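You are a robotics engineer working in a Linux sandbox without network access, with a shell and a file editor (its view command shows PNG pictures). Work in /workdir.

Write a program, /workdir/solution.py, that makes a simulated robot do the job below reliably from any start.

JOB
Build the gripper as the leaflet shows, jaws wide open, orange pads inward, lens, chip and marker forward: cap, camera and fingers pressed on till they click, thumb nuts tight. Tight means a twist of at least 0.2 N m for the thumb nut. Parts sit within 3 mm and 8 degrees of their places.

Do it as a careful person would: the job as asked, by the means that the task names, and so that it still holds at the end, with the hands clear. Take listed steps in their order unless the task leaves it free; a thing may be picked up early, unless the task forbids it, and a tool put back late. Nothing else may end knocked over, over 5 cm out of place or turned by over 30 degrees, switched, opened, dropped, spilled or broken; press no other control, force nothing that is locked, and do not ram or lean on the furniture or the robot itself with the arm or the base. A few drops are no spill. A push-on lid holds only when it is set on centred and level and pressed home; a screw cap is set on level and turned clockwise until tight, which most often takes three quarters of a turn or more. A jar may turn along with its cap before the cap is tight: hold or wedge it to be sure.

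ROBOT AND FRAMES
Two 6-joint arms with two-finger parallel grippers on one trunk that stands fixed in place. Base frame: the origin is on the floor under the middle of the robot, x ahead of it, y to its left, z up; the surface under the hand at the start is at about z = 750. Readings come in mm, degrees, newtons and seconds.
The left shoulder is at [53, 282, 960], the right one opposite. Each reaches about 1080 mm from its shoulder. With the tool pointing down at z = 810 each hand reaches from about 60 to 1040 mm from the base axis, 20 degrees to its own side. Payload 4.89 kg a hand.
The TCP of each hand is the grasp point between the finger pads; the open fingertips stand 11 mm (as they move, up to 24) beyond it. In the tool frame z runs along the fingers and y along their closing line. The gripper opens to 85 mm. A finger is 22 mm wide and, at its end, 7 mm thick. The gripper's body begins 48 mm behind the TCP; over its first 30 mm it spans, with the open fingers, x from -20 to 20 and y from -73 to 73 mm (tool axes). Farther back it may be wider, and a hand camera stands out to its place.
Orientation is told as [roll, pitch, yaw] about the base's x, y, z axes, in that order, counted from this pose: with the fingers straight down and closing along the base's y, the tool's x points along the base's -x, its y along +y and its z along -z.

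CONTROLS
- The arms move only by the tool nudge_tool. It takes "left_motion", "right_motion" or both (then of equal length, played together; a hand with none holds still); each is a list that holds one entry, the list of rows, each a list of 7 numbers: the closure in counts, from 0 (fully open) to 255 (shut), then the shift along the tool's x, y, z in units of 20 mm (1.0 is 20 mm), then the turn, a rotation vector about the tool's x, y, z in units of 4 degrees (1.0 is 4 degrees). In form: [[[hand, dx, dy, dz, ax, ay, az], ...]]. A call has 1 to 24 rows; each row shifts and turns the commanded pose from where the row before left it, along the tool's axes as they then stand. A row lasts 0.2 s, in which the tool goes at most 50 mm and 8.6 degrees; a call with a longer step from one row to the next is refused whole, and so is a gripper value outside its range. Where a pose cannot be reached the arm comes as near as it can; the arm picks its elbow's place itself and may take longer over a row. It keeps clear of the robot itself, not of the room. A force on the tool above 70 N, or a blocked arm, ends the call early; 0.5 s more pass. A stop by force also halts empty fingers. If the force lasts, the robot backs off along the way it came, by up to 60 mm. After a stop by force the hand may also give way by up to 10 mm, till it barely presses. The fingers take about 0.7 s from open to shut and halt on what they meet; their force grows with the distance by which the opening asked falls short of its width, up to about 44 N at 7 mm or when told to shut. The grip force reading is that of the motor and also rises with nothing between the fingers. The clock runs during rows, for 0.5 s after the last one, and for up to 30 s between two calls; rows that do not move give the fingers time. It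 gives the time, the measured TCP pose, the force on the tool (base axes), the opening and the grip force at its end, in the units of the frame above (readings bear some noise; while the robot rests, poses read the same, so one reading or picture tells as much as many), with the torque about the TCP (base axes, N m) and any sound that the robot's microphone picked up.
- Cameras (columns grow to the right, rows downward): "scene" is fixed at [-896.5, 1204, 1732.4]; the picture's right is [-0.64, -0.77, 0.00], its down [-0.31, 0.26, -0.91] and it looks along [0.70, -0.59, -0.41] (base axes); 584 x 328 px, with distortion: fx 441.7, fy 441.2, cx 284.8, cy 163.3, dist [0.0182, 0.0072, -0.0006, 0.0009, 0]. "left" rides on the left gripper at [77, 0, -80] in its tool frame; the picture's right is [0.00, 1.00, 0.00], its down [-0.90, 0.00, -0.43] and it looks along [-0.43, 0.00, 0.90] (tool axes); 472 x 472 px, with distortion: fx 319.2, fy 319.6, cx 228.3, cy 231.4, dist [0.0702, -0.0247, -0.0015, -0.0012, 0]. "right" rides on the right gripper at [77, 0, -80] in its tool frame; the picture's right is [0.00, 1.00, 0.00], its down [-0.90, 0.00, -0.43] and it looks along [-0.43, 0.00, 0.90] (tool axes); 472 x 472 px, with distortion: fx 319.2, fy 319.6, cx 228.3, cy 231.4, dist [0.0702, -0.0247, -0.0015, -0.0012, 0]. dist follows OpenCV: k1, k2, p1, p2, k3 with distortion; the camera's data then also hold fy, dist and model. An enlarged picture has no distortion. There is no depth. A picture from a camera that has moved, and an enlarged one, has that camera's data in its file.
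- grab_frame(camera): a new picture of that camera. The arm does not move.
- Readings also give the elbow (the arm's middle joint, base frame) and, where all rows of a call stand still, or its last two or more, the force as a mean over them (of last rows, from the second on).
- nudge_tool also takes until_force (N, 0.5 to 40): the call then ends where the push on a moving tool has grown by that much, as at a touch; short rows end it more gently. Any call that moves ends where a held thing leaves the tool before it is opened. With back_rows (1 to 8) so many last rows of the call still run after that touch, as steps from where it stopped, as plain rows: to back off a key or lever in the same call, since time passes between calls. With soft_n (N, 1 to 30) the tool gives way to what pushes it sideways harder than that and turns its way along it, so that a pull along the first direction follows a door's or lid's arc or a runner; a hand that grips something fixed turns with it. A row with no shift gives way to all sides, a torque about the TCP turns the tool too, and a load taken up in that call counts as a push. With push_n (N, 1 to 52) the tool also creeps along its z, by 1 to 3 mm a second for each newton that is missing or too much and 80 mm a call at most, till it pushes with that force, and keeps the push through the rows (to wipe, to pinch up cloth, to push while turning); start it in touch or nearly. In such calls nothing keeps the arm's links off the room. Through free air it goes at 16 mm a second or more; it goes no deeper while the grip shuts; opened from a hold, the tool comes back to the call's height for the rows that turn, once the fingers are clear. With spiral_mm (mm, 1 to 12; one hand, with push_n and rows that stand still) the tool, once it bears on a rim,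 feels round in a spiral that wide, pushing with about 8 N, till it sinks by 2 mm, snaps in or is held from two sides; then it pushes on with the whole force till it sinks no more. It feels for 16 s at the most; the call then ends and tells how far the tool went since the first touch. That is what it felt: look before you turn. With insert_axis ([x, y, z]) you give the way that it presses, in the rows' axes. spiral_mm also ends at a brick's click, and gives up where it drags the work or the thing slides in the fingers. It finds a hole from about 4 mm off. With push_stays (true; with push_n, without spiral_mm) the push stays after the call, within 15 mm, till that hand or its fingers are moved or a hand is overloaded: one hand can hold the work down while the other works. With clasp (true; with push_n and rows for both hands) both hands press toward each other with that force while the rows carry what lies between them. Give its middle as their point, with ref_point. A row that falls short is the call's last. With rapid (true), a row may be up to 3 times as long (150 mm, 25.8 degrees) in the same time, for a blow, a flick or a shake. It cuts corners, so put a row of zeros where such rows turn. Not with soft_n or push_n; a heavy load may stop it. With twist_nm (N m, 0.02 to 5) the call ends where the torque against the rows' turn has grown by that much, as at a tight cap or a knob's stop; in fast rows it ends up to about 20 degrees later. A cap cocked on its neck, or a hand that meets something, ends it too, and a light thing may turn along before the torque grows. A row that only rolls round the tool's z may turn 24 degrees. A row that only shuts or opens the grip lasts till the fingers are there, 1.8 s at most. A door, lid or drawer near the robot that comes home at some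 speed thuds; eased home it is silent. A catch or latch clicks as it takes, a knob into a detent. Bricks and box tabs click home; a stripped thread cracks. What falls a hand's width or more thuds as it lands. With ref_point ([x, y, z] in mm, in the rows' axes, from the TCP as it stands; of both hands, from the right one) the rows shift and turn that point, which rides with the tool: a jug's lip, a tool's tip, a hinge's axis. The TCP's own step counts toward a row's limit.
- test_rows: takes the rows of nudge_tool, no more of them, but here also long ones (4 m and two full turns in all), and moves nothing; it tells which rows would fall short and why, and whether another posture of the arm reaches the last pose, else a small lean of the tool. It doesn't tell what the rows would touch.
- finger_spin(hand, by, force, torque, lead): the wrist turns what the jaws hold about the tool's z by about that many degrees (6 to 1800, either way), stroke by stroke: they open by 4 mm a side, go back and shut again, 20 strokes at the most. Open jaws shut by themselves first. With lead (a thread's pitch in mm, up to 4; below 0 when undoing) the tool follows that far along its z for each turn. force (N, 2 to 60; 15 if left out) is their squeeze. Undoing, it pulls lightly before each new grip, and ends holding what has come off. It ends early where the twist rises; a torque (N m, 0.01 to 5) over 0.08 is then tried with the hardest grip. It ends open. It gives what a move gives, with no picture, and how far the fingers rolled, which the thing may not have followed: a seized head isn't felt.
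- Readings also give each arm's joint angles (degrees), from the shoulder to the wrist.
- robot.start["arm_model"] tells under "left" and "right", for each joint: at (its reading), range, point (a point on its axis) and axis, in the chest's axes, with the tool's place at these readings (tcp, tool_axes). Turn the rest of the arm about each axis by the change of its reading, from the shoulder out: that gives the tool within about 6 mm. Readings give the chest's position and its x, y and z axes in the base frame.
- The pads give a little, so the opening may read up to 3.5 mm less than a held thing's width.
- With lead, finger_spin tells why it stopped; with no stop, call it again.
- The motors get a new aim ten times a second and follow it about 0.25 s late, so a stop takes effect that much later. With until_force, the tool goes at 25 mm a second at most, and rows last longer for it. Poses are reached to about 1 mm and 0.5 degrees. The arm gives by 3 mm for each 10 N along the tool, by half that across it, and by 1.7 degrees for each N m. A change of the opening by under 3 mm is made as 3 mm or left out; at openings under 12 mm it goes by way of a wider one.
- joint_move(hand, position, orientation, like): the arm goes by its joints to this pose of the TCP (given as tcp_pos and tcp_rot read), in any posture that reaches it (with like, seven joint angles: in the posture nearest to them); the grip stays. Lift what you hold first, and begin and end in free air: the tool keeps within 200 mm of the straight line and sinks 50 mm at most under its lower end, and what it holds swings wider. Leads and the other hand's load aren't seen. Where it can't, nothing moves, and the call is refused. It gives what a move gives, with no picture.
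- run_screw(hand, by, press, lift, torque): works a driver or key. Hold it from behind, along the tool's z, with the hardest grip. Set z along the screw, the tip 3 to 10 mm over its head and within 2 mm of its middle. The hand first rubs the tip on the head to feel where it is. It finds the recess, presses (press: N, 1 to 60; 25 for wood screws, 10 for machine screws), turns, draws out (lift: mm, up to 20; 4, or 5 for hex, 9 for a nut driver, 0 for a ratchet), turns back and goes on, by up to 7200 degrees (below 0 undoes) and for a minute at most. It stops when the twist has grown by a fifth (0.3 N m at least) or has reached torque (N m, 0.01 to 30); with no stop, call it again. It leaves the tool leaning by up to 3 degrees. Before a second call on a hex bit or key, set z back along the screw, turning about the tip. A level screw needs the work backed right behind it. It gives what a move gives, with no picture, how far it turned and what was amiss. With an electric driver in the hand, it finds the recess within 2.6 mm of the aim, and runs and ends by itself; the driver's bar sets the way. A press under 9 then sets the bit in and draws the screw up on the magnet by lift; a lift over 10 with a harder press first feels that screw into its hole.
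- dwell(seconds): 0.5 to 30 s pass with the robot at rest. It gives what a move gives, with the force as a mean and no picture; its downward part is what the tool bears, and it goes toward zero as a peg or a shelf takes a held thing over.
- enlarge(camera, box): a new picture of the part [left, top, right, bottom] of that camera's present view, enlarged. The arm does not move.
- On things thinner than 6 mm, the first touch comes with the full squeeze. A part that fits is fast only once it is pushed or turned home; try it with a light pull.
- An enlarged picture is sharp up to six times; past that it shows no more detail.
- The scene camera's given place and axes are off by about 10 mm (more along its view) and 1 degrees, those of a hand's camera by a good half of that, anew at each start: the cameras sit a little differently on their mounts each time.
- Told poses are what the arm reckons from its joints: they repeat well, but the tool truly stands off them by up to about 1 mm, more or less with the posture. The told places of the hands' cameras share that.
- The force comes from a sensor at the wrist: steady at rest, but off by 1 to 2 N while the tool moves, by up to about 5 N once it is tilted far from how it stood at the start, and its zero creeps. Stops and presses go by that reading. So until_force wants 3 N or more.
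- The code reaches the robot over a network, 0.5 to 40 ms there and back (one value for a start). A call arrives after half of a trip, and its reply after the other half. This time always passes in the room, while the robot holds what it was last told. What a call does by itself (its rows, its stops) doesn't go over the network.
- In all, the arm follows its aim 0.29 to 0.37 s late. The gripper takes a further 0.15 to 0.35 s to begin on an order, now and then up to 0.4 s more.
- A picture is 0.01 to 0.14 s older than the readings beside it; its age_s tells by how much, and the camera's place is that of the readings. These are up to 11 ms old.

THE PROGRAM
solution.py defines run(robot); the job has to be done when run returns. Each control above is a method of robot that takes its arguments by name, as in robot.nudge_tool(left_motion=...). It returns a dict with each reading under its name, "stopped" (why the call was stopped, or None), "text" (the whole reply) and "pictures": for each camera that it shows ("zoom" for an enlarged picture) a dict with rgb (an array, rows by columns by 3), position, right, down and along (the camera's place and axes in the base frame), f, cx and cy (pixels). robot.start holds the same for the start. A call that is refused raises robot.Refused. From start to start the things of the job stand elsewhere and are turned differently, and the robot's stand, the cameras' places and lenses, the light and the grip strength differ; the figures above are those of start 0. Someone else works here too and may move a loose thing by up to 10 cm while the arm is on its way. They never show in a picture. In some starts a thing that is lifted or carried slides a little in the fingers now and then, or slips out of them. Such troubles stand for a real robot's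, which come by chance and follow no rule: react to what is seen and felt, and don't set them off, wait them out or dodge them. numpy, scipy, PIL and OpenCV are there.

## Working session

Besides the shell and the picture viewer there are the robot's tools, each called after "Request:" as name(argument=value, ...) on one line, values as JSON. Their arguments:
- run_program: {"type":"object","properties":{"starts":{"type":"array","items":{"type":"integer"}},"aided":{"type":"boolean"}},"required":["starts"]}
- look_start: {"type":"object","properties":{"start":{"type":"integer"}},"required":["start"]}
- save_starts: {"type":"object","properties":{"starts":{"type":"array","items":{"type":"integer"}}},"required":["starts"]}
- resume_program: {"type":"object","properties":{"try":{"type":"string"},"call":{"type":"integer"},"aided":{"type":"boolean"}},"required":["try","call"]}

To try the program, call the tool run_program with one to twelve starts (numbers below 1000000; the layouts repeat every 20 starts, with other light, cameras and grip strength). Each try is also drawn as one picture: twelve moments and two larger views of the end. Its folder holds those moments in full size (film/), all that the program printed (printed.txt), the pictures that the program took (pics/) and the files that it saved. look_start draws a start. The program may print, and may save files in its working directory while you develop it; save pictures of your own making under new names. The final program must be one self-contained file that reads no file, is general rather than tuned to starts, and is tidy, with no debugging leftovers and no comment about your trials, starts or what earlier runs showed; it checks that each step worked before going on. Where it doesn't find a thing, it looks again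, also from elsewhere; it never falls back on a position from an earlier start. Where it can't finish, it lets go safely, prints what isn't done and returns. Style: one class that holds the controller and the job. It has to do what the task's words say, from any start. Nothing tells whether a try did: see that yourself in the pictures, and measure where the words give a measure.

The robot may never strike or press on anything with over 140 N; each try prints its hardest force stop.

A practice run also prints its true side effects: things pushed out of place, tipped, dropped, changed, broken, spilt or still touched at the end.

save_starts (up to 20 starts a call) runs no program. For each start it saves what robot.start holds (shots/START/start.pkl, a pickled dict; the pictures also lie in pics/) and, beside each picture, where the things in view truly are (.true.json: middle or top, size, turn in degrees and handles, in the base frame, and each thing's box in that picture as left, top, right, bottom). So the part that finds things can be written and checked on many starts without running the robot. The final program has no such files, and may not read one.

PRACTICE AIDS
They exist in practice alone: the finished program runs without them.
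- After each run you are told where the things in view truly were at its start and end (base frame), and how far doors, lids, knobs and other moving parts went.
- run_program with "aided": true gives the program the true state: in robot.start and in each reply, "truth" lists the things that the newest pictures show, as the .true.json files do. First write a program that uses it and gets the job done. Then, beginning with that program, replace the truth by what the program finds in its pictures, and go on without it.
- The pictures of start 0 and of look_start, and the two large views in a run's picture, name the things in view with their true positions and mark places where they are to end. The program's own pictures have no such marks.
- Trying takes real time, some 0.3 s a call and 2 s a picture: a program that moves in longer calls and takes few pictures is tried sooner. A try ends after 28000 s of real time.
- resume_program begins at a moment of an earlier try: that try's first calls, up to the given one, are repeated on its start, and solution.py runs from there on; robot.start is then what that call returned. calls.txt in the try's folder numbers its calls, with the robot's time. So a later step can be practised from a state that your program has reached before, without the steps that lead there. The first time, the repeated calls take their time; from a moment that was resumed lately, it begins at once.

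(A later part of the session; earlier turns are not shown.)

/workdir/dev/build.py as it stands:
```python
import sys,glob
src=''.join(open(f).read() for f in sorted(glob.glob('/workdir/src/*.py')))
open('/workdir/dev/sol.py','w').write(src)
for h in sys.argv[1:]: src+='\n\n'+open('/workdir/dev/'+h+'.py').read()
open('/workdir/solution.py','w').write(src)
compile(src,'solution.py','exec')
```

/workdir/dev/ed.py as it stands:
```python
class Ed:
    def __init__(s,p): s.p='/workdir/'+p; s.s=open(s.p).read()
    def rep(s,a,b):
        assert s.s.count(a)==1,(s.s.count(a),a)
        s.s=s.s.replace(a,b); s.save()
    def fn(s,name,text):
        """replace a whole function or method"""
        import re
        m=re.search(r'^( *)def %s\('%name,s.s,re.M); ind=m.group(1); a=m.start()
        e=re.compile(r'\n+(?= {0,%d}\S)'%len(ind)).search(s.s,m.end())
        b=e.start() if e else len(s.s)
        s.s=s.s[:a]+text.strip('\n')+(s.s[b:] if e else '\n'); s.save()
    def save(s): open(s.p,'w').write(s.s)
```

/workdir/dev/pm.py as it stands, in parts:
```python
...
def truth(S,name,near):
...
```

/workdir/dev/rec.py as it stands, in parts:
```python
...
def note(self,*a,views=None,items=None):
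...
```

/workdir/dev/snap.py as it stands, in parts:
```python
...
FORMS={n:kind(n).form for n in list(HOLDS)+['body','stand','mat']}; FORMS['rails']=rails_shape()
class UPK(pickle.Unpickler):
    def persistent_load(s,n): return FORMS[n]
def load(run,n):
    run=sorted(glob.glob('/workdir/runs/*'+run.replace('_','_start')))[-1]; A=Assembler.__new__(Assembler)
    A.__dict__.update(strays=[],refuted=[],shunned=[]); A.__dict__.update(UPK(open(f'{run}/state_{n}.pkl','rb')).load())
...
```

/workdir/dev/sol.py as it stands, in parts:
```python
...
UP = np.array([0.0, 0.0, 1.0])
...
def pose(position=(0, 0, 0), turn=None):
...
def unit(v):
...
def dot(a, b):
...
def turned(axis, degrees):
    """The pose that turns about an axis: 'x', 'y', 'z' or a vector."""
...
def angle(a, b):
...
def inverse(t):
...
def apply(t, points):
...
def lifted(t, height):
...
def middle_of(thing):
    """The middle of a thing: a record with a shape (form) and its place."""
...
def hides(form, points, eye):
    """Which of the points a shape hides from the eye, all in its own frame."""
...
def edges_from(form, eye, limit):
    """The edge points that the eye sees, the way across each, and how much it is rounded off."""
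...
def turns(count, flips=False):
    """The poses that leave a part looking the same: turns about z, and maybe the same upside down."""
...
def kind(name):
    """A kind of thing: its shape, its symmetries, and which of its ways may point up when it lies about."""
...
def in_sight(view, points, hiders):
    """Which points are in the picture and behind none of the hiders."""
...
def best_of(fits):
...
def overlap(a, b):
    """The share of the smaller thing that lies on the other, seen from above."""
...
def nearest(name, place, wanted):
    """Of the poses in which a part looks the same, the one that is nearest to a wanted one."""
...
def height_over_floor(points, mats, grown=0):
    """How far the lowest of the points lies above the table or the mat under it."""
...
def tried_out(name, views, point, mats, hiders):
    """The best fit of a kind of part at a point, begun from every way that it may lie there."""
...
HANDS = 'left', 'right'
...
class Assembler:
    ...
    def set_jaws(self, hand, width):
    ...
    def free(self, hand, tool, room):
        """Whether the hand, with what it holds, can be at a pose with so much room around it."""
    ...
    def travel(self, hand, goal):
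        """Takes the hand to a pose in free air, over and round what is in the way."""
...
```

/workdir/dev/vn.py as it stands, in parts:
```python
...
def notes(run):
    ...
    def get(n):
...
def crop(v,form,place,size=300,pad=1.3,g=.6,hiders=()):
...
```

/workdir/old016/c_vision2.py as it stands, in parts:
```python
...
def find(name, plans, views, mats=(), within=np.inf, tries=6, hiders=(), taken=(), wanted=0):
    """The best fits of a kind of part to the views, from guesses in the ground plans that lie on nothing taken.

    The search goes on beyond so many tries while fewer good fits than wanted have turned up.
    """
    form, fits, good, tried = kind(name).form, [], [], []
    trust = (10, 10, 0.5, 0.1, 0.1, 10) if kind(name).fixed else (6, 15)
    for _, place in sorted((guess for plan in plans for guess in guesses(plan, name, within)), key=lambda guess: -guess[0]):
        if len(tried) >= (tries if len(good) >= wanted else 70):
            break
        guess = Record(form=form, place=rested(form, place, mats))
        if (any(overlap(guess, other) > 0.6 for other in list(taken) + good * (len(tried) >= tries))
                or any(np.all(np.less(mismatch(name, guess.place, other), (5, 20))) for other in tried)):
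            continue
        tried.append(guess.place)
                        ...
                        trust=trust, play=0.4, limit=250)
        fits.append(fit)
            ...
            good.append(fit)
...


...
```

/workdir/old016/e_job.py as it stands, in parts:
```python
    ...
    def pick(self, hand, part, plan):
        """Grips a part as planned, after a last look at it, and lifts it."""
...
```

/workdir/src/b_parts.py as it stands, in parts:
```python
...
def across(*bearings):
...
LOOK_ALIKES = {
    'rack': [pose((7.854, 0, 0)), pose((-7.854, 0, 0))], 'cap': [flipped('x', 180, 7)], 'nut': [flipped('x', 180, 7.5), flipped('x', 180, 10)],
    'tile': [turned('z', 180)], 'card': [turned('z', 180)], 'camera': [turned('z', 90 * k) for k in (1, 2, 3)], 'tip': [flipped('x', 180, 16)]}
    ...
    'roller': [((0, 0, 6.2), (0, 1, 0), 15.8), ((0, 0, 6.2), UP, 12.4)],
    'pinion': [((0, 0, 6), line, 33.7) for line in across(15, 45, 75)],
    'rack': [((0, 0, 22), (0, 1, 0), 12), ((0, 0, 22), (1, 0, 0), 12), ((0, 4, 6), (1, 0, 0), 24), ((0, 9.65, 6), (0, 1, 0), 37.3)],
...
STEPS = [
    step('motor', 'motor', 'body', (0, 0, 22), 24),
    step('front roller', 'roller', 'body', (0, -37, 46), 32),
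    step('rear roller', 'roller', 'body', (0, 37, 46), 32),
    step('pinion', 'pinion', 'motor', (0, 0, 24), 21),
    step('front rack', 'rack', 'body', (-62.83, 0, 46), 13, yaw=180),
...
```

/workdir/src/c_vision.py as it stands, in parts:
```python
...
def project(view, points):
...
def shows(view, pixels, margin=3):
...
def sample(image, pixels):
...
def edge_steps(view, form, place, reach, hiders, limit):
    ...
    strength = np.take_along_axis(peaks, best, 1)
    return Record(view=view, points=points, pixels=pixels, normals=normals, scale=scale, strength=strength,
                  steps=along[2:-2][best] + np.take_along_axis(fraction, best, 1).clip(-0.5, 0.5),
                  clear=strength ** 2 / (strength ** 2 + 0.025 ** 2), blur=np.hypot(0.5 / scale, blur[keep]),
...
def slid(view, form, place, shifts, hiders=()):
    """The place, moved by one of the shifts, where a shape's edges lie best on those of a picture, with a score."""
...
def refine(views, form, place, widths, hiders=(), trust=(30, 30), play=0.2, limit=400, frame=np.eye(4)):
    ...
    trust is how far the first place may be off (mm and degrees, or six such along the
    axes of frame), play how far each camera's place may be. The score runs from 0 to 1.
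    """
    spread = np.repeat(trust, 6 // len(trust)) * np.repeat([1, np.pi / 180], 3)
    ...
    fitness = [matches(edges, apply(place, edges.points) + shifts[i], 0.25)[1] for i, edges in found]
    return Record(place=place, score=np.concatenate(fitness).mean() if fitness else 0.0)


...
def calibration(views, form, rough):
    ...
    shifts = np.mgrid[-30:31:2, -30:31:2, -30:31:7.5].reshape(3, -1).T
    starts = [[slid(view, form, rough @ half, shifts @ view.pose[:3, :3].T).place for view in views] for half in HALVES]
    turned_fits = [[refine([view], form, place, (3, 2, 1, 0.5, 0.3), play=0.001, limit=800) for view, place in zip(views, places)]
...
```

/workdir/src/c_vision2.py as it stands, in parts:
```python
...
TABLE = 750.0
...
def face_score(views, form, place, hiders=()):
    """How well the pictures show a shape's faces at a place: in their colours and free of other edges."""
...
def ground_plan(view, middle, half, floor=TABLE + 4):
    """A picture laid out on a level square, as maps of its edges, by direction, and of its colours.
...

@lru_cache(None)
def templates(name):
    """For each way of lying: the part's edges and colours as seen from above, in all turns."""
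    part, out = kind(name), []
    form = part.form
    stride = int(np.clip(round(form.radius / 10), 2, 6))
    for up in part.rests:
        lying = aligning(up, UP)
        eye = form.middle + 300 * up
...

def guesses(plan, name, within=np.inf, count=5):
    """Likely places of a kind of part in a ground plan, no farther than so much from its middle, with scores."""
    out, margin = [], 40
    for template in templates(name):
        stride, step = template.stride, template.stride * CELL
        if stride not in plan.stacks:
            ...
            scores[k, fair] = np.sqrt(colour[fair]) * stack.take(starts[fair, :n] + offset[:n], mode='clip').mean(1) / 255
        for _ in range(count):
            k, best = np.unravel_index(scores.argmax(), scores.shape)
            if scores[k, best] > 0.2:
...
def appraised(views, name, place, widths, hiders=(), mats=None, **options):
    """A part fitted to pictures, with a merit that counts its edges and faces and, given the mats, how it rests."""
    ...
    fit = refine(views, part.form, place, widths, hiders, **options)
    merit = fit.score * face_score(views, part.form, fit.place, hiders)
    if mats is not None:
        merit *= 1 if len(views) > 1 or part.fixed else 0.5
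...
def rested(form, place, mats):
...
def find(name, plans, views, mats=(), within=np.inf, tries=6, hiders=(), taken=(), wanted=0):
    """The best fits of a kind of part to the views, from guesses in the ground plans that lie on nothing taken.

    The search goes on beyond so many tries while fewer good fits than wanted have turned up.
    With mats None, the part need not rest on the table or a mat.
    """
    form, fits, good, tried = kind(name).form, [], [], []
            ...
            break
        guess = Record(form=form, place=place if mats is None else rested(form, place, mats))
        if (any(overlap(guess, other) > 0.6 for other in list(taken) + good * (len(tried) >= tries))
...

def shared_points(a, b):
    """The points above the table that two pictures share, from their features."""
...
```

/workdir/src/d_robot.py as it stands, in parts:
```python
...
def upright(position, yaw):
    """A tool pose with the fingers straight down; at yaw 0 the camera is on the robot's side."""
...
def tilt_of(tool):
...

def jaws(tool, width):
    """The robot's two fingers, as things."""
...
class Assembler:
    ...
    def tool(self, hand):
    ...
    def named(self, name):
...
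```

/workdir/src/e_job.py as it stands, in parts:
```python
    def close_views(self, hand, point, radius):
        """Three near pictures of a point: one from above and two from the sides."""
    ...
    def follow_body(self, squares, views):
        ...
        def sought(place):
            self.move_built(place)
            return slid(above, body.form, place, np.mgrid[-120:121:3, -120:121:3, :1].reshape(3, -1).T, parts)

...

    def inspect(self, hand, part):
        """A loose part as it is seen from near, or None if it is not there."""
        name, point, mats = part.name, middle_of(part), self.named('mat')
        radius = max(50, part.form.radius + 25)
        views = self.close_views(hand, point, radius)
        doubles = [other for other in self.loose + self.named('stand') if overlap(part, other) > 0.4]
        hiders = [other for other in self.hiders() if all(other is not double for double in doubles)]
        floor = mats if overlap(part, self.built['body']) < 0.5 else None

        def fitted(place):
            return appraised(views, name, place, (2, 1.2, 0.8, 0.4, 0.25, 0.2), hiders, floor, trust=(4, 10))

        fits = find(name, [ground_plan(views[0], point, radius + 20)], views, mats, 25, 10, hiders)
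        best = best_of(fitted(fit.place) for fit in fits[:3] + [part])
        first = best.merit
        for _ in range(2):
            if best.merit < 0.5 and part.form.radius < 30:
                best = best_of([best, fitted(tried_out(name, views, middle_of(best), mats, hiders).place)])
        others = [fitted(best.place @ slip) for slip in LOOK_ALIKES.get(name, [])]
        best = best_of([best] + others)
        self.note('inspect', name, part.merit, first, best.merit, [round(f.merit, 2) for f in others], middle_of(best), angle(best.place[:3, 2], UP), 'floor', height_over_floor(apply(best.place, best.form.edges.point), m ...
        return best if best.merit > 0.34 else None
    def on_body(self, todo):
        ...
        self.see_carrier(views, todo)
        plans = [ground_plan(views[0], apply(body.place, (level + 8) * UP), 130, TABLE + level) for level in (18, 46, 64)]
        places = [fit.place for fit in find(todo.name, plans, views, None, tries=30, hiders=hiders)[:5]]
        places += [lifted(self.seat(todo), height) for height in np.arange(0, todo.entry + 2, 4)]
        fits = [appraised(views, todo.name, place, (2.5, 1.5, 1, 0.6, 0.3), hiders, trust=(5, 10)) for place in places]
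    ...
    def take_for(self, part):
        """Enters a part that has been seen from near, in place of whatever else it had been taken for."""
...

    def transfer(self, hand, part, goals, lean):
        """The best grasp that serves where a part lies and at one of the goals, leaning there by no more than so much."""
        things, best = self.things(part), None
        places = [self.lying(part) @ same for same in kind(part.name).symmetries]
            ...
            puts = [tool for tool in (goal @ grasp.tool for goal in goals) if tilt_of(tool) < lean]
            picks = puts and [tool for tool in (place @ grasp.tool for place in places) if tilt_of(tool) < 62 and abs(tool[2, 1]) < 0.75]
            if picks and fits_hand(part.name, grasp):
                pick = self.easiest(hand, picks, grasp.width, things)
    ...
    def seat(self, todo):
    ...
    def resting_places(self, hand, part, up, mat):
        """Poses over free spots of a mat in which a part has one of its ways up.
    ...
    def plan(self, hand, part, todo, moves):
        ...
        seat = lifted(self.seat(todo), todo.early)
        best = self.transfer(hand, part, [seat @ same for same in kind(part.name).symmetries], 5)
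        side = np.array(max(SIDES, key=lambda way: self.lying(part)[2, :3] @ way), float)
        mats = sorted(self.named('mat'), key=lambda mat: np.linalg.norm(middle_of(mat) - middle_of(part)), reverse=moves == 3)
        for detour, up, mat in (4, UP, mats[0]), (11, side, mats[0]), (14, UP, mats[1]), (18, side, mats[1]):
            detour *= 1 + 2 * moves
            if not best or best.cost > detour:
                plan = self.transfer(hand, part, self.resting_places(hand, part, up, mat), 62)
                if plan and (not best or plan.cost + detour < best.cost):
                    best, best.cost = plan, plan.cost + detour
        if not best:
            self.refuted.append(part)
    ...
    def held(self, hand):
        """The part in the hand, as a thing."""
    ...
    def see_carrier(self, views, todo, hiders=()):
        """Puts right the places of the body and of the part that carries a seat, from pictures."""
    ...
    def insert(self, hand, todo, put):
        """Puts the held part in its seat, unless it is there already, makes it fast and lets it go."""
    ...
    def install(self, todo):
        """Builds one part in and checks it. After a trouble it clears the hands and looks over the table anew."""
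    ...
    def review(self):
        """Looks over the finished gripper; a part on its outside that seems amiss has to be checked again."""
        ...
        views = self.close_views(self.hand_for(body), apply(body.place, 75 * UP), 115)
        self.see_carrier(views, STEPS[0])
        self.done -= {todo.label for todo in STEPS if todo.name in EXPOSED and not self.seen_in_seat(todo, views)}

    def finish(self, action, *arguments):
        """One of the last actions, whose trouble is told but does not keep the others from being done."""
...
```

View /workdir/pics/a.png

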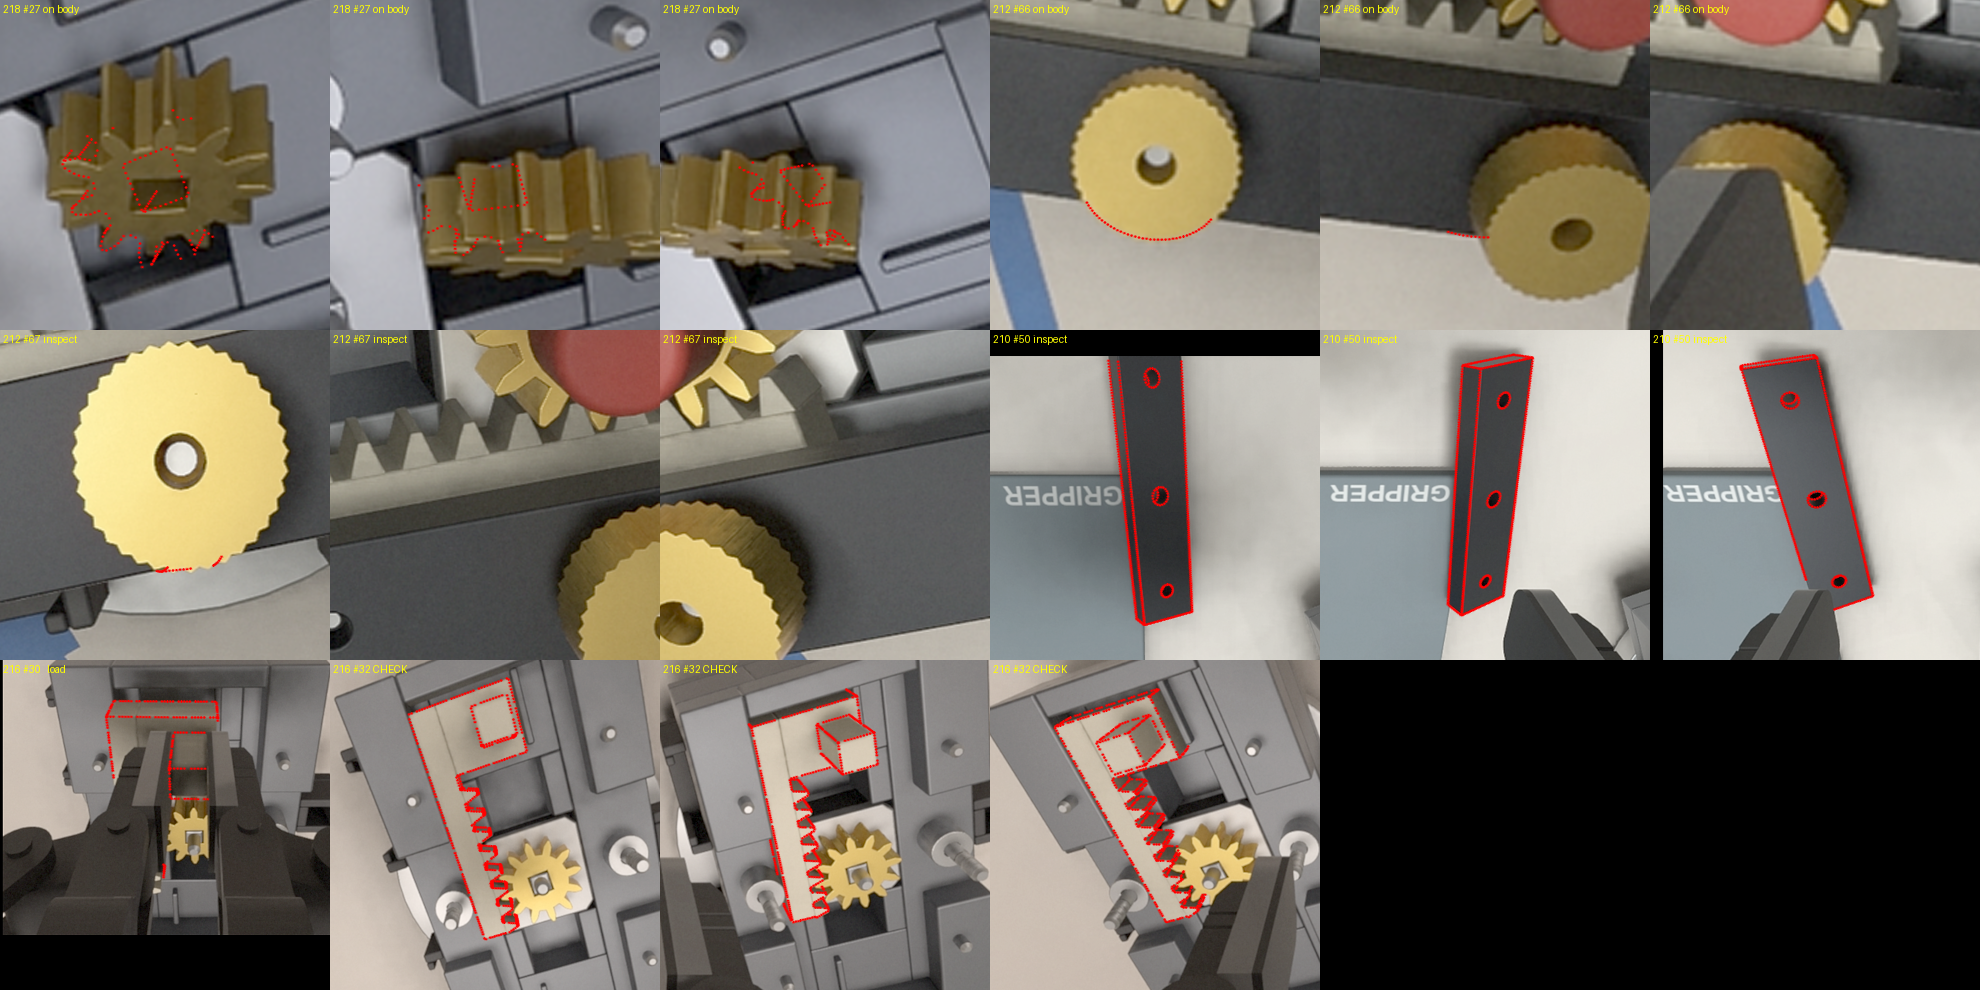

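```bash
cd /workdir && for a in 212:136 222:208 228:261; do k=${a%:*}; n=${a#*:}; grep -B4 -A12 "^$n/.*TROUBLE" runs/017_start$k/log.txt | cut -c1-190; echo; done; for k in 211 218 219 222; do grep -B2 "TROUBLE.*left the tool" runs/017_start$k/log.txt | grep -E "grip|TROUBLE" | cut -c1-60; done
```

```text
129/215 inspect roller 0.66 0.64 0.64 [] [792.26 462.09 764.63] 0.39 floor 0.37 #13
129/215 plan left True cost 1.44 0.00 0.00 tilt 0.00 0.12 w 15.80 26.80 
131/223 pregrasp 0.54 [-0.02 0.21 0.07 0.15 -0.  0.07] #14
135/229   grip 7.60 15.80 0.00 [-0.20 0.10 0.20] [-0.6 -0.04 -0.4  0.19 0.06 -0.04] 
136/231 TROUBLE RuntimeError('the fingers missed the roller') 
137/232   clear left None [792.   462.3  787.04] 
172/272 body again [0.60] [ 0.32 0.26 -0.06 0.  0.01 -0.04] 
172/272 stock cov78 cov72 cam68 rac60 rac56 fin60 fin60 tip69 nut72 cap68 til49 nut60 rol66 pin50 tip46 car37 | [(698, -186, 0.31) (759, -21, 0.31) (761, 287, 0.34) (781, 366, 0.32) (609, 46
@172
178/297 inspect roller 0.66 0.59 0.59 [] [791.83 408.17 764.84] 0.67 floor 0.54 #15
178/297 plan left True cost 1.44 0.00 0.03 tilt 0.00 0.12 w 15.80 26.80 
180/306 pregrasp 0.59 [-0.01 0.21 -0.04 0.07 0.02 0.03] #16
184/312   grip 16.00 15.80 19.40 [-1.10 0.00 -0.10] [ 0.03 0.05 0.12 0.11 -0.09 -0.12] 
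188/319   base 0.77 [ 0.03 -0.32 -0.3  0.02 -0.03 -0.02] #17
188/319   load 0.58 [ 0.44 -0.03 0.02 0.01 -0.39 -0. ] #18
188/319   correct [ 0.28 -0.76 0.31 0.42 0.39 0.01] 
190/324   down 0.34 True [-1.30 0.20 0.10] 

201/339 inspect roller 0.62 0.64 0.64 [] [559.92 299.5  764.54] 0.81 floor 0.23 #18
201/339 plan left True cost 1.44 0.01 0.21 tilt 0.00 0.10 w 15.80 26.80 
203/348 pregrasp 0.63 [ 0.01 0.26 -0.06 0.05 0.03 0.08] #19
207/354   grip 8.30 15.80 0.00 [0.30 0.10 0.40] [-0.03 0.62 -0.21 0.06 0.29 -0.02] 
208/356 TROUBLE RuntimeError('the fingers missed the roller') 
209/357   clear left None [559.81 299.95 786.89] 
244/390 body again [0.63] [-1.03 0.23 -0.13 -0.  0.  0.06] 
244/390 stock cov77 cov70 rac59 cam57 cap83 fin58 rac52 tip59 nut66 nut60 rol67 pin55 fin42 tip44 car35 | [(677, -432, 0.32) (511, -427, 0.31) (537, -273, 0.33) (662, 113, 0.3)] 
@244
250/415 inspect roller 0.67 0.64 0.64 [] [560.01 213.88 764.56] 0.96 floor 0.23 #20
250/415 plan left True cost 1.44 0.00 0.30 tilt 0.00 0.09 w 15.80 26.80 
252/425 pregrasp 0.60 [-0.23 -0.05 -0.12 -0.02 -0.03 0.08] #21
256/431   grip 16.00 15.80 16.80 [0.90 -0.30 0.00] [ 0.32 -0.41 0.45 0.01 0.2  0.23] 
260/439   base 0.78 [ 0.96 -0.49 0.02 -0.02 0.06 0. ] #22
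260/439   load 0.74 [ 0.63 -0.14 -0.11 0.15 -0.84 0.01] #23
260/439   correct [ 0.64 -1.67 0.27 0.92 -0.52 -0.03] 
262/444   down 0.56 True [0.30 -0.70 0.20] 

254/406 inspect rack 0.55 0.65 0.65 [0.43 0.43] [539.62 168.64 774.43] 0.45 floor 0.29 #39
254/406 plan left True cost 0.66 0.17 0.46 tilt 0.00 0.12 w 12 23 
256/410 pregrasp 0.67 [ 0.11 0.02 0.11 -0.02 -0.16 0.2 ] #40
260/416   grip 4.00 12 0.10 [0.20 -0.50 1.00] [ 0.05 0.  -0.16 -0.  -0.  0.15] 
261/417 TROUBLE RuntimeError('the fingers missed the rack') 
262/419   clear left None [505.61 169.65 798.98] 
298/461 body again [0.56] [-0.03 0.3 -0.08 -0.  -0.01 -0.1 ] 
298/461 stock cov60 cov50 cam54 fin56 fin56 rac49 cap74 nut57 til43 tip48 car42 nut51 tip34 | [(495, -527, 0.47) (487, -333, 0.35)] 
@298
304/485 inspect rack 0.49 0.72 0.72 [0.45 0.48] [629.56 154.56 774.19] 0.29 floor -0.05 #41
304/485 plan left True cost 0.16 0.03 1.11 tilt 0.00 0.12 w 12 23 
306/488 pregrasp 0.74 [ 0.16 -0.15 0.03 -0.12 -0.07 -0.02] #42
310/494   grip 12.00 12 29.00 [-0.90 0.00 0.20] [ 0.11 0.4 -0.68 0.02 -0.1  0.09] 
314/502   base 0.75 [ 0.66 -0.3 -0.24 0.04 -0.  0.1 ] #43
314/502   load 0.62 [ 0.5 -0.22 -0.05 0.08 2.15 0.12] #44
314/502   correct [ 0.64 -1.05 -0.5  2.3 -0.3 -0.09] 
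316/505   down 1.08 True [0.20 -0.60 1.60] 

262/408   grip 11.80 12 19.40 [-0.50 -0.40 0.50] [-0.01 -0.1
264/412 TROUBLE RuntimeError('the left hand was stopped on i
313/489   grip 11.80 12 21.10 [-0.30 -0.10 0.50] [-0.4 -0.43
315/494 TROUBLE RuntimeError('the left hand was stopped on i
187/296   grip 34.00 33.70 22.30 [-0.60 -0.40 0.20] [-0.3  0
189/301 TROUBLE RuntimeError('the left hand was stopped on i
108/183   grip 16.00 15.80 20.80 [0.00 -0.90 0.70] [ 0.34 -0
109/185 TROUBLE RuntimeError('the roller was stopped or lost
157/271   grip 16.00 15.80 15.20 [0.80 -0.20 -0.20] [ 0.21 0
159/274 TROUBLE RuntimeError('the left hand was stopped on i
```

```bash
cd /workdir && cat dev/cl.py | head -20; cat > dev/sh.py <<'EOF'
from vn import *
import collections
S=collections.defaultdict(list)
for run in ('017_start228','016_start205'):
    g=notes(run)
    for n in range(1,170):
        try: N=g(n)
        except KeyError: break
        it=N.items[0]
        if N.what.strip() in('base',): continue
        hid=[t for t in N.things if np.abs(t.place-it.place).max()>3 or t.name!=it.name]
        sh=[]
        for v in N.views:
            p=edges_from(it.form,apply(inverse(it.place),v.pose[:3,3]),400)[0]; sh.append(in_sight(v,apply(it.place,p),hid).mean())
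        S[N.what.strip(),it.name].append(np.mean(sh))
for w in ('load','pregrasp','CHECK','carrier','inspect'):
    print(w,{k[1]:round(float(min(v)),2) for k,v in S.items() if k[0]==w})
EOF
python3 dev/sh.py
```

```text
from tools import *
TR=pickle.load(open('dev/truth.pkl','rb'))
KS=(102,108,109,113,116,118,119)
def mk(C,d,w=85):
    r=C[d['n']][2]; p=dict(list(r['pictures'].values())[0]); p['rgb']=cv2.imdecode(p['rgb'],1); v=picture(p,white=d['white']); v.pose,v.tool=d['pose'],d['tool']
    v.hiders=[Record(form=jaw_shape(),place=j) for j in d['jaws']] if 'jaws' in d else jaws(v.tool,w); return v
def close(k):
    run=f'runs/014_start{k}'; C=calls(run,False); out,things=pickle.load(open(run+'/close.pkl','rb'))
    things=[Record(name=n,form=kind(n).form,place=p) for n,p in things]
    return [Record(k=k,name=n,point=p,views=[mk(C,d) for d in V],mats=[t for t in things if t.name=='mat'],things=things) for n,p,V in out]
def everything(): return [g for k in KS for g in close(k)]
if __name__=='__main__':
    G=everything(); ims=[]; L=[]
    def near(k,p): return min([g for g in G if g.k==k],key=lambda g:np.linalg.norm((g.point-p)[:2]))
    sel=[near(102,(514,289,0)),near(108,(469,286,0)),near(118,(549,321,0)),near(116,(620,413,0)),near(113,(739,195,0)),near(108,(706,317,0))]+[g for g in G if g.name=='stand'][:2]+[g for g in G if g.name=='camera'][:2]
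    for g in sel:
        for v in g.views:
            c=np.clip(project(v,g.point).astype(int),130,342); r=130 if g.name!='camera' else 0
            ims.append(gam(v.rgb[c[1]-r:c[1]+r,c[0]-r:c[0]+r] if r else v.rgb,.7)); L.append('%d %s'%(g.k,g.name))
    sm(ims,'pics/a.png',6,270,L)
load {'motor': 0.95, 'roller': 0.84, 'pinion': 0.96, 'rack': 0.29, 'cover': 0.94, 'cap': 0.86, 'nut': 0.86, 'camera': 0.59, 'card': 0.64, 'tile': 0.69, 'finger': 0.39, 'tip': 0.61}
pregrasp {'motor': 1.0, 'roller': 1.0, 'pinion': 1.0, 'rack': 1.0, 'cover': 1.0, 'cap': 1.0, 'nut': 1.0, 'camera': 0.91, 'card': 1.0, 'tile': 1.0, 'finger': 1.0, 'tip': 1.0}
CHECK {'motor': 0.72, 'roller': 0.89, 'pinion': 0.95, 'rack': 0.88, 'cover': 0.91, 'cap': 0.86, 'nut': 0.93, 'camera': 0.58, 'card': 0.56, 'tile': 0.5, 'finger': 0.44, 'tip': 0.53}
carrier {'motor': 0.19, 'rack': 0.38, 'finger': 0.36}
inspect {'motor': 1.0, 'roller': 0.34, 'pinion': 1.0, 'rack': 0.98, 'cover': 0.94, 'cap': 1.0, 'nut': 0.98, 'camera': 0.91, 'card': 1.0, 'tile': 0.76, 'finger': 1.0, 'tip': 0.79}
```

```bash
cd /workdir && python3 - <<'EOF'
import sys; sys.path.insert(0,'dev')
from ed import Ed
E=Ed('src/c_vision.py')
E.rep("    return Record(view=view, points=points, pixels=pixels, normals=normals, scale=scale, strength=strength,\n",
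      "    return Record(view=view, points=points, pixels=pixels, normals=normals, scale=scale, strength=strength, share=keep.mean(),\n")
E.rep('''    return Record(place=place, score=np.concatenate(fitness).mean() if fitness else 0.0)
''','''    return Record(place=place, score=np.concatenate(fitness).mean() if fitness else 0.0,
                  share=sum(edges.share for _, edges in found) / max(1, len(views)))
''')
E.rep('''    axes of frame), play how far each camera's place may be. The score runs from 0 to 1.
''','''    axes of frame), play how far each camera's place may be. The score runs from 0 to 1,
    as does the share of the edges that nothing hides.
''')
E.fn('slid','''def slid(views, form, place, shifts, hiders=()):
    """The place, moved by one of the shifts, where a shape's edges lie best on those of the pictures, with a score."""
    scores = np.zeros(len(shifts))
    for edges in filter(None, (edge_steps(view, form, place, 0, hiders, 600) for view in views)):
        tone = cv2.GaussianBlur(edges.view.tone.mean(2), (0, 0), 1.0)
        slopes = np.dstack([cv2.Sobel(tone, cv2.CV_32F, 1 - k, k) / 8 for k in (0, 1)])
        for k in range(0, len(shifts), 300):
            pixels = project(edges.view, apply(place, edges.points) + shifts[k:k + 300, None])
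            power = dot(sample(slopes, pixels), edges.normals) ** 2
            scores[k:k + 300] += np.mean(shows(edges.view, pixels) * power / (power + 0.015 ** 2), axis=1)
    return Record(place=pose(shifts[scores.argmax()]) @ place, score=scores.max())
''')
E.rep("slid(view, form, rough @ half,","slid([view], form, rough @ half,")
E=Ed('src/c_vision2.py')
E.rep("    merit = fit.score * face_score(views, part.form, fit.place, hiders)\n","    merit = fit.score * face_score(views, part.form, fit.place, hiders) * min(1, fit.share / 0.3)\n")
E.rep('''@lru_cache(None)
def templates(name):
    """For each way of lying: the part's edges and colours as seen from above, in all turns."""
    part, out = kind(name), []
    form = part.form
    stride = int(np.clip(round(form.radius / 10), 2, 6))
    for up in part.rests:
''','''def ways_up(name):
    """Directions all round a kind of part, some 20 degrees apart, but none that its symmetries repeat."""
    ups = []
    for up in np.vstack([kind(name).rests, unit(list(product((0, 1, -1, 0.4, -0.4), repeat=3))[1:])]):
        if all(angle(same[:3, :3] @ up, other) > 17 for same in kind(name).symmetries for other in ups):
            ups.append(up)
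    return ups


@lru_cache(None)
def templates(name, tumbled=False):
    """For each way of lying on the level, or each way up at all: the part's edges and colours as seen from above, in all turns."""
    part, out = kind(name), []
    form = part.form
    stride = int(np.clip(round(form.radius / 10), 2, 6))
    for up in ways_up(name) if tumbled else part.rests:
''')
E.rep("def guesses(plan, name, within=np.inf, count=5):","def guesses(plan, name, within=np.inf, tumbled=False):")
E.rep("    for template in templates(name):\n        stride, step","    for template in templates(name, tumbled):\n        stride, step")
E.rep("        for _ in range(count):\n            k, best","        for _ in range(5):\n            k, best")
E.rep('''def shared_points(a, b):''','''def fallen(name, views, point, hiders):
    """Fits of a kind of part that may lie any way up on the body at a point. The first view is from above."""
    form, fits = kind(name).form, []
    plans = [ground_plan(views[0], (*point[:2], TABLE + level + 8), 130, TABLE + level) for level in (18, 40, 62)]
    for _, place in sorted((guess for plan in plans for guess in guesses(plan, name, tumbled=True)), key=lambda guess: -guess[0])[:120]:
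        ray = unit(views[0].pose[:3, 3] - apply(place, form.middle))
        place = slid(views, form, place, np.outer(np.arange(-20, 21, 1.5), ray)).place
        fits.append(appraised(views, name, place, (3, 2, 1.2, 0.7, 0.4), hiders, trust=(6, 15), limit=200))
    return sorted(fits, key=lambda fit: -fit.merit)


def shared_points(a, b):''')
E=Ed('src/e_job.py')
E.rep("return slid(above, body.form","return slid([above], body.form")
E.rep('''        plans = [ground_plan(views[0], apply(body.place, (level + 8) * UP), 130, TABLE + level) for level in (18, 46, 64)]
        places = [fit.place for fit in find(todo.name, plans, views, None, tries=30, hiders=hiders)[:5]]
''','''        places = [fit.place for fit in fallen(todo.name, views, middle_of(body), hiders)[:12]]
''')
E=Ed('src/c_vision2.py')
E.rep('''    The search goes on beyond so many tries while fewer good fits than wanted have turned up.
    With mats None, the part need not rest on the table or a mat.
''','''    The search goes on beyond so many tries while fewer good fits than wanted have turned up.
''')
E.rep("place=place if mats is None else rested(form, place, mats))","place=rested(form, place, mats))")
EOF
python3 dev/build.py; cat > dev/ob.py <<'EOF'
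from vn import *
import time
ims=[];L=[]
for a in sys.argv[1:]:
    run,n=a.split(':'); N=notes(run.replace('_','_start'))(int(n)); name=N.items[0].name; body=[t for t in N.things if t.name=='body'][0]
    t0=time.time(); F=fallen(name,N.views,middle_of(body),N.things)
    print(a,name,len(ways_up(name)),[round(float(f.merit),2) for f in F[:8]],middle_of(F[0]),'%.0fs'%(time.time()-t0))
    for v in N.views: ims.append(crop(v,F[0].form,F[0].place,250,hiders=N.things)); L.append('%s %.2f'%(a,F[0].merit))
sm(ims,'pics/a.png',min(6,len(ims)),250,L)
EOF
python3 dev/ob.py 017_218:27 017_218:36 017_212:66 017_216:34
```

```text
017_218:27 pinion 12 [0.38, 0.38, 0.38, 0.38, 0.38, 0.38, 0.37, 0.36] [471.87 -65.92 805.19] 10s
017_218:36 pinion 12 [0.39, 0.38, 0.38, 0.38, 0.38, 0.38, 0.33, 0.26] [472.  -66.1 805. ] 9s
017_212:66 nut 9 [0.71, 0.71, 0.46, 0.39, 0.39, 0.39, 0.38, 0.38] [715.55  93.74 827.26] 9s
017_216:34 rack 72 [0.58, 0.49, 0.37, 0.33, 0.33, 0.31, 0.29, 0.28] [574.13  -1.81 812.01] 10s
```

```bash
cd /workdir && python3 - <<'EOF'
import sys; sys.path.insert(0,'dev')
from ed import Ed
E=Ed('src/e_job.py')
E.fn('inspect','''    def inspect(self, hand, part):
        """A loose part as it is seen from near, or None if it is not there."""
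        name, point, mats = part.name, middle_of(part), self.named('mat')
        radius = max(50, part.form.radius + 25)
        views = self.close_views(hand, point, radius)
        doubles = [other for other in self.loose + self.named('stand') if overlap(part, other) > 0.4]
        hiders = [other for other in self.hiders() if all(other is not double for double in doubles)]
        on_floor = overlap(part, self.built['body']) < 0.1

        def fitted(place):
            return appraised(views, name, place, (2, 1.2, 0.8, 0.4, 0.25, 0.2), hiders, mats if on_floor else None, trust=(4, 10))

        fits = find(name, [ground_plan(views[0], point, radius + 20)], views, mats, 25, 10, hiders) if on_floor else []
        best = best_of(fitted(fit.place) for fit in fits[:3] + [part])
        for _ in range(2):
            if on_floor and best.merit < 0.5 and part.form.radius < 30:
                best = best_of([best, fitted(tried_out(name, views, middle_of(best), mats, hiders).place)])
        best = best_of([best] + [fitted(best.place @ slip) for slip in LOOK_ALIKES.get(name, [])])
        self.note('inspect', name, part.merit, best.merit, middle_of(best), angle(best.place[:3, 2], UP), 'floor', height_over_floor(apply(best.place, best.form.edges.point), mats), views=views, items=[best])
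        return best if best.merit > (0.34 if on_floor else 0.26) else None
''')
E.rep('''            picks = puts and [tool for tool in (place @ grasp.tool for place in places) if tilt_of(tool) < 62 and abs(tool[2, 1]) < 0.75]
''','''            picks = puts and [levelled(place @ grasp.tool, slack) for place in places]
            picks = [tool for tool in picks if tilt_of(tool) < 62 and abs(tool[2, 1]) < 0.75]
''')
E.rep('''    def transfer(self, hand, part, goals, lean):
        """The best grasp that serves where a part lies and at one of the goals, leaning there by no more than so much."""
''','''    def transfer(self, hand, part, goals, lean, slack):
        """The best grasp that serves where a part lies and at one of the goals, leaning there by no more than so much.

        The fingers may come more level than the part lies, by the slack, and turn it as they shut.
        """
''')
E.rep('''        best = self.transfer(hand, part, [seat @ same for same in kind(part.name).symmetries], 5)
''','''        seats, best = [seat @ same for same in kind(part.name).symmetries], None
''')
E.rep('''        for detour, up, mat in (4, UP, mats[0]), (11, side, mats[0]), (14, UP, mats[1]), (18, side, mats[1]):
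            detour *= 1 + 2 * moves
            if not best or best.cost > detour:
                plan = self.transfer(hand, part, self.resting_places(hand, part, up, mat), 62)
                if plan and (not best or plan.cost + detour < best.cost):
                    best, best.cost = plan, plan.cost + detour
''','''        options = (0, None, None), (4, UP, mats[0]), (11, side, mats[0]), (14, UP, mats[1]), (18, side, mats[1])
        for slack, (detour, up, mat) in product((0, 12, 24), options):
            extra = detour * (1 + 2 * moves) + 0.5 * slack
            if not best or best.cost > extra:
                goals, lean = (self.resting_places(hand, part, up, mat), 62) if mat else (seats, 5)
                plan = self.transfer(hand, part, goals, lean, slack)
                if plan and (not best or plan.cost + extra < best.cost):
                    best, best.cost = plan, plan.cost + extra
''')
E=Ed('src/d_robot.py')
E.rep('''def jaws(tool, width):''','''def levelled(tool, most):
    """A tool pose, turned about its x by no more than so much, so that the fingers' closing line lies more level."""
    slope = np.degrees(np.arctan2(tool[2, 1], -tool[2, 2]))
    return tool @ pose(18 * UP) @ turned('x', np.clip(slope, -most, most)) @ pose(-18 * UP)


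def jaws(tool, width):''')
E=Ed('src/b_parts.py')
E.rep("    'pinion': [((0, 0, 6), line, 33.7) for line in across(15, 45, 75)],","    'pinion': [((0, 0, 6), line, 33.7) for line in across(15, 45, 75)] + [((0, 0, 6), UP, 12)],")
EOF
python3 dev/build.py; cat > dev/pl.py <<'EOF'
from snap import *
from vn import notes
def show(A,hand,part,label):
    todo=[t for t in STEPS if t.label==label][0]; t0=time.time()
    try: p=A.plan(hand,part,todo,0); print(label,'final',p.final,'cost %.1f = %.1f %.1f %.1f'%(p.cost,p.grasp.cost,p.pick.cost,p.put.cost),'tilts %.0f %.0f'%(tilt_of(p.pick.tool),tilt_of(p.put.tool)),'w',p.grasp.width,p.pick.opening,'%.1fs'%(time.time()-t0)); return p
    except RuntimeError as e: print(label,e,'%.1fs'%(time.time()-t0))
if __name__=='__main__':
    t=upright((0,0,0),30)@turned('x',20); print(tilt_of(t),tilt_of(levelled(t,12)),tilt_of(levelled(t,24)))
    A,C=load('017_218',225); N=notes('017_start218')(27); part=fallen('pinion',N.views,middle_of(A.built['body']),N.things)[0]; A.take_for(part); show(A,'left',part,'pinion')
    A,C=load('017_210',307); N=notes('017_start210')(50); part=N.items[0]; part.merit=.7; A.take_for(part); show(A,'right',part,'rear cover')
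EOF
python3 dev/pl.py
```

```text
20.000000000314866 8.000000000815385 0.00011459665254114654Traceback (most recent call last):
  File "/workdir/dev/pl.py", line 9, in <module>
    A,C=load('017_218',225); N=notes('017_start218')(27); part=fallen('pinion',N.views,middle_of(A.built['body']),N.things)[0]; A.take_for(part); show(A,'left',part,'pinion')
        ~~~~^^^^^^^^^^^^^^^
  File "/workdir/dev/snap.py", line 8, in load
    A.__dict__.update(strays=[],refuted=[],shunned=[]); A.__dict__.update(UPK(open(f'{run}/state_{n}.pkl','rb')).load())
                                                                          ~~~~~~~~~~~~~~~~~~~~~~~~~~~~~~~~~~~~~~~~~~~^^
AttributeError: Can't get attribute 'Refused' on <module '__main__' from '/workdir/dev/pl.py'>
```

```bash
cd /workdir && python3 - <<'EOF'
s=open('dev/snap.py').read()
s=s.replace("    def persistent_load(s,n): return FORMS[n]\n","    def persistent_load(s,n): return FORMS[n]\n    def find_class(s,m,n): return RuntimeError if n=='Refused' else super().find_class(m,n)\n")
open('dev/snap.py','w').write(s)
EOF
python3 dev/pl.py
```

```text
20.000000000314866 8.000000000815385 0.00011459665254114654
pinion final False cost 16.2 = 5.2 5.7 1.3 tilts 9 45 w 33.7 44.7 86.3s
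rear cover final True cost 8.1 = 1.9 0.2 0.0 tilts 15 0 w 28 39 5.0s
```

```bash
cd /workdir && python3 - <<'EOF'
import pickle
TR=pickle.load(open('dev/truth.pkl','rb'))
B={k-100:[t for t in v if t['kind']=='body'][0] for k,v in TR.items()}
key=[k for k in B[0] if k in('middle','top','center')][0]
pos={k:[round(x) for x in b[key][:2]] for k,b in B.items()}
print(pos)
open('dev/h_drop.py','w').write('''
POS=%r
FIRST={0:0,1:0,3:2,4:3,5:5,6:6,9:8,10:9,12:11,14:12,16:12,19:13}
DROPPED=set(); RNG=np.random.default_rng(5)
_lower=Assembler.lower_in
def first_of(self):
    p=self.built['body'].place[:2,3]; k=min(POS,key=lambda k:np.linalg.norm(p-POS[k])); return k,FIRST.get(k,0)
def lower_in(self,hand,todo,put):
    k,first=first_of(self); i=STEPS.index(todo) if False else [t.label for t in STEPS].index(todo.label)
    if first<=i<first+6 and todo.label not in DROPPED:
        DROPPED.add(todo.label); rng=np.random.default_rng(100*k+i); arm=self.arms[hand]
        start=lifted(put.tool,todo.entry+6-todo.early); way=unit((arm.aim-start)[:3,3]*[1,1,0])
        start=pose(way*rng.uniform(0,70))@start
        self.travel(hand,next((lifted(start,up) for up in range(10,90,10) if self.free(hand,lifted(start,up),10)),lifted(start,90)))
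        self.set_jaws(hand,85); log('TESTDROP',todo.label,middle_of(self.held(hand))); raise RuntimeError('test drop')
    return _lower(self,hand,todo,put)
Assembler.lower_in=lower_in
_survey=Assembler.survey; NS=[0]
class GiveUp(Exception): pass
def survey(self):
    NS[0]+=1
    if NS[0]>3: raise GiveUp()
    _survey(self)
Assembler.survey=survey
def run(robot):
    R=Rec(robot); A=Assembler(R); bad=0
    try:
        for i,todo in enumerate(STEPS):
            NS[0]=0
            if todo.carrier not in A.built and i: break
            try: ok=A.install(todo)
            except GiveUp: ok=False
            if not ok:
                log('GIVEUP',todo.label); print('GIVEUP',todo.label); bad+=1
                if bad>1: break
            if i>=first_of(A)[1]+5: break
        if len(A.done)==18: A.review()
        for h in HANDS: A.finish(A.clear,h)
    except Exception:
        log(traceback.format_exc()[-1500:]); print('CRASH',traceback.format_exc()[-300:])
    log('END',R.clock)
import builtins
def print(*a,**k):
    if k.get('file') or not str(a[0]).startswith('Trouble'): builtins.print(*a,**k)
'''%pos)
import sys; sys.path.insert(0,'dev')
from ed import Ed
E=Ed('src/e_job.py')
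E.rep('''        self.see_carrier(views, STEPS[0])
        self.done -=''','''        self.see_carrier(views, STEPS[0])
        for todo in STEPS:
            self.built[todo.label].place = nearest(todo.name, self.seat(todo), self.built[todo.label].place)
        self.done -=''')
EOF
python3 dev/build.py rec h_steps h_drop
```

```text
Traceback (most recent call last):
  File "<stdin>", line 4, in <module>
IndexError: list index out of range
Traceback (most recent call last):
  File "/workdir/dev/build.py", line 4, in <module>
    for h in sys.argv[1:]: src+='\n\n'+open('/workdir/dev/'+h+'.py').read()
                                       ~~~~^^^^^^^^^^^^^^^^^^^^^^^^^
FileNotFoundError: [Errno 2] No such file or directory: '/workdir/dev/h_drop.py'
```

```bash
cd /workdir && cat > dev/h_drop.py <<'EOF'
FIRST={0:0,1:0,3:2,4:3,5:5,6:6,9:8,10:9,12:11,14:12,16:12,19:13}
DROPPED=set()
_lower=Assembler.lower_in
def first_of(self):
    if not hasattr(self,'layout'):
        p=self.built['body'].place[:2,3]; self.layout=min(POS,key=lambda k:np.linalg.norm(p-POS[k])); log('LAYOUT',self.layout)
    return self.layout,FIRST.get(self.layout,0)
def lower_in(self,hand,todo,put):
    k,first=first_of(self); i=[t.label for t in STEPS].index(todo.label)
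    if first<=i<first+6 and todo.label not in DROPPED:
        DROPPED.add(todo.label); rng=np.random.default_rng(100*k+i); arm=self.arms[hand]
        start=lifted(put.tool,todo.entry+6-todo.early); way=unit((arm.aim-start)[:3,3]*[1,1,0])
        start=pose(way*rng.uniform(0,70))@start
        self.travel(hand,next((lifted(start,up) for up in range(10,90,10) if self.free(hand,lifted(start,up),10)),lifted(start,90)))
        self.set_jaws(hand,85); arm.load.width=200; log('TESTDROP',todo.label,middle_of(self.held(hand))); raise RuntimeError('test drop')
    return _lower(self,hand,todo,put)
Assembler.lower_in=lower_in
_survey=Assembler.survey; NS=[0]
class GiveUp(Exception): pass
def survey(self):
    NS[0]+=1
    if NS[0]>3: raise GiveUp()
    _survey(self)
Assembler.survey=survey
def run(robot):
    R=Rec(robot); A=Assembler(R); bad=0
    try:
        for i,todo in enumerate(STEPS):
            NS[0]=0
            if todo.carrier not in A.built and i: break
            try: ok=A.install(todo)
            except GiveUp: ok=False
            if not ok:
                log('GIVEUP',todo.label); print('GIVEUP',todo.label); bad+=1
                if bad>1: break
            if i>=first_of(A)[1]+5: break
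        if len(A.done)==18: A.review()
        for h in HANDS: A.finish(A.clear,h)
    except Exception:
        log(traceback.format_exc()[-1500:]); print('CRASH',traceback.format_exc()[-300:])
    log('END',R.clock)
import builtins
def print(*a,**k):
    if k.get('file') or not str(a[0]).startswith('Trouble'): builtins.print(*a,**k)
EOF
python3 - <<'EOF'
import pickle
TR=pickle.load(open('dev/truth.pkl','rb'))
B={k-100:[t for t in v if t['kind']=='body'][0] for k,v in TR.items()}
print(B[0])
EOF
```

```text
{'name': 'gripper body', 'centre': [601.0, -92.0, 789.0], 'size': [170.0, 142.0, 78.0], 'yaw': -150.0, 'tilt': 0, 'foot_top_z': [750.0, 828.0], 'kind': 'body'}
```

```bash
cd /workdir && python3 - <<'EOF'
import pickle
TR=pickle.load(open('dev/truth.pkl','rb'))
pos={k-100:[round(x) for x in [t for t in v if t['kind']=='body'][0]['centre'][:2]] for k,v in TR.items()}
print(pos)
s=open('dev/h_drop.py').read(); open('dev/h_drop.py','w').write('POS=%r\n'%pos+s)
import sys; sys.path.insert(0,'dev')
from ed import Ed
E=Ed('src/e_job.py')
E.rep('''        self.see_carrier(views, STEPS[0])
        self.done -=''','''        self.see_carrier(views, STEPS[0])
        for todo in STEPS:
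            self.built[todo.label].place = nearest(todo.name, self.seat(todo), self.built[todo.label].place)
        self.done -=''')
EOF
python3 dev/build.py rec h_steps h_drop
```

```text
{0: [601, -92], 1: [584, 59], 2: [590, -78], 3: [510, -10], 4: [692, -110], 5: [536, -42], 6: [564, 32], 7: [669, -22], 8: [561, -116], 9: [667, -30], 10: [699, 93], 11: [607, -28], 12: [704, 57], 13: [555, -35], 14: [474, -80], 15: [592, -40], 16: [598, 18], 17: [492, -55], 18: [475, -102], 19: [614, -65]}
```

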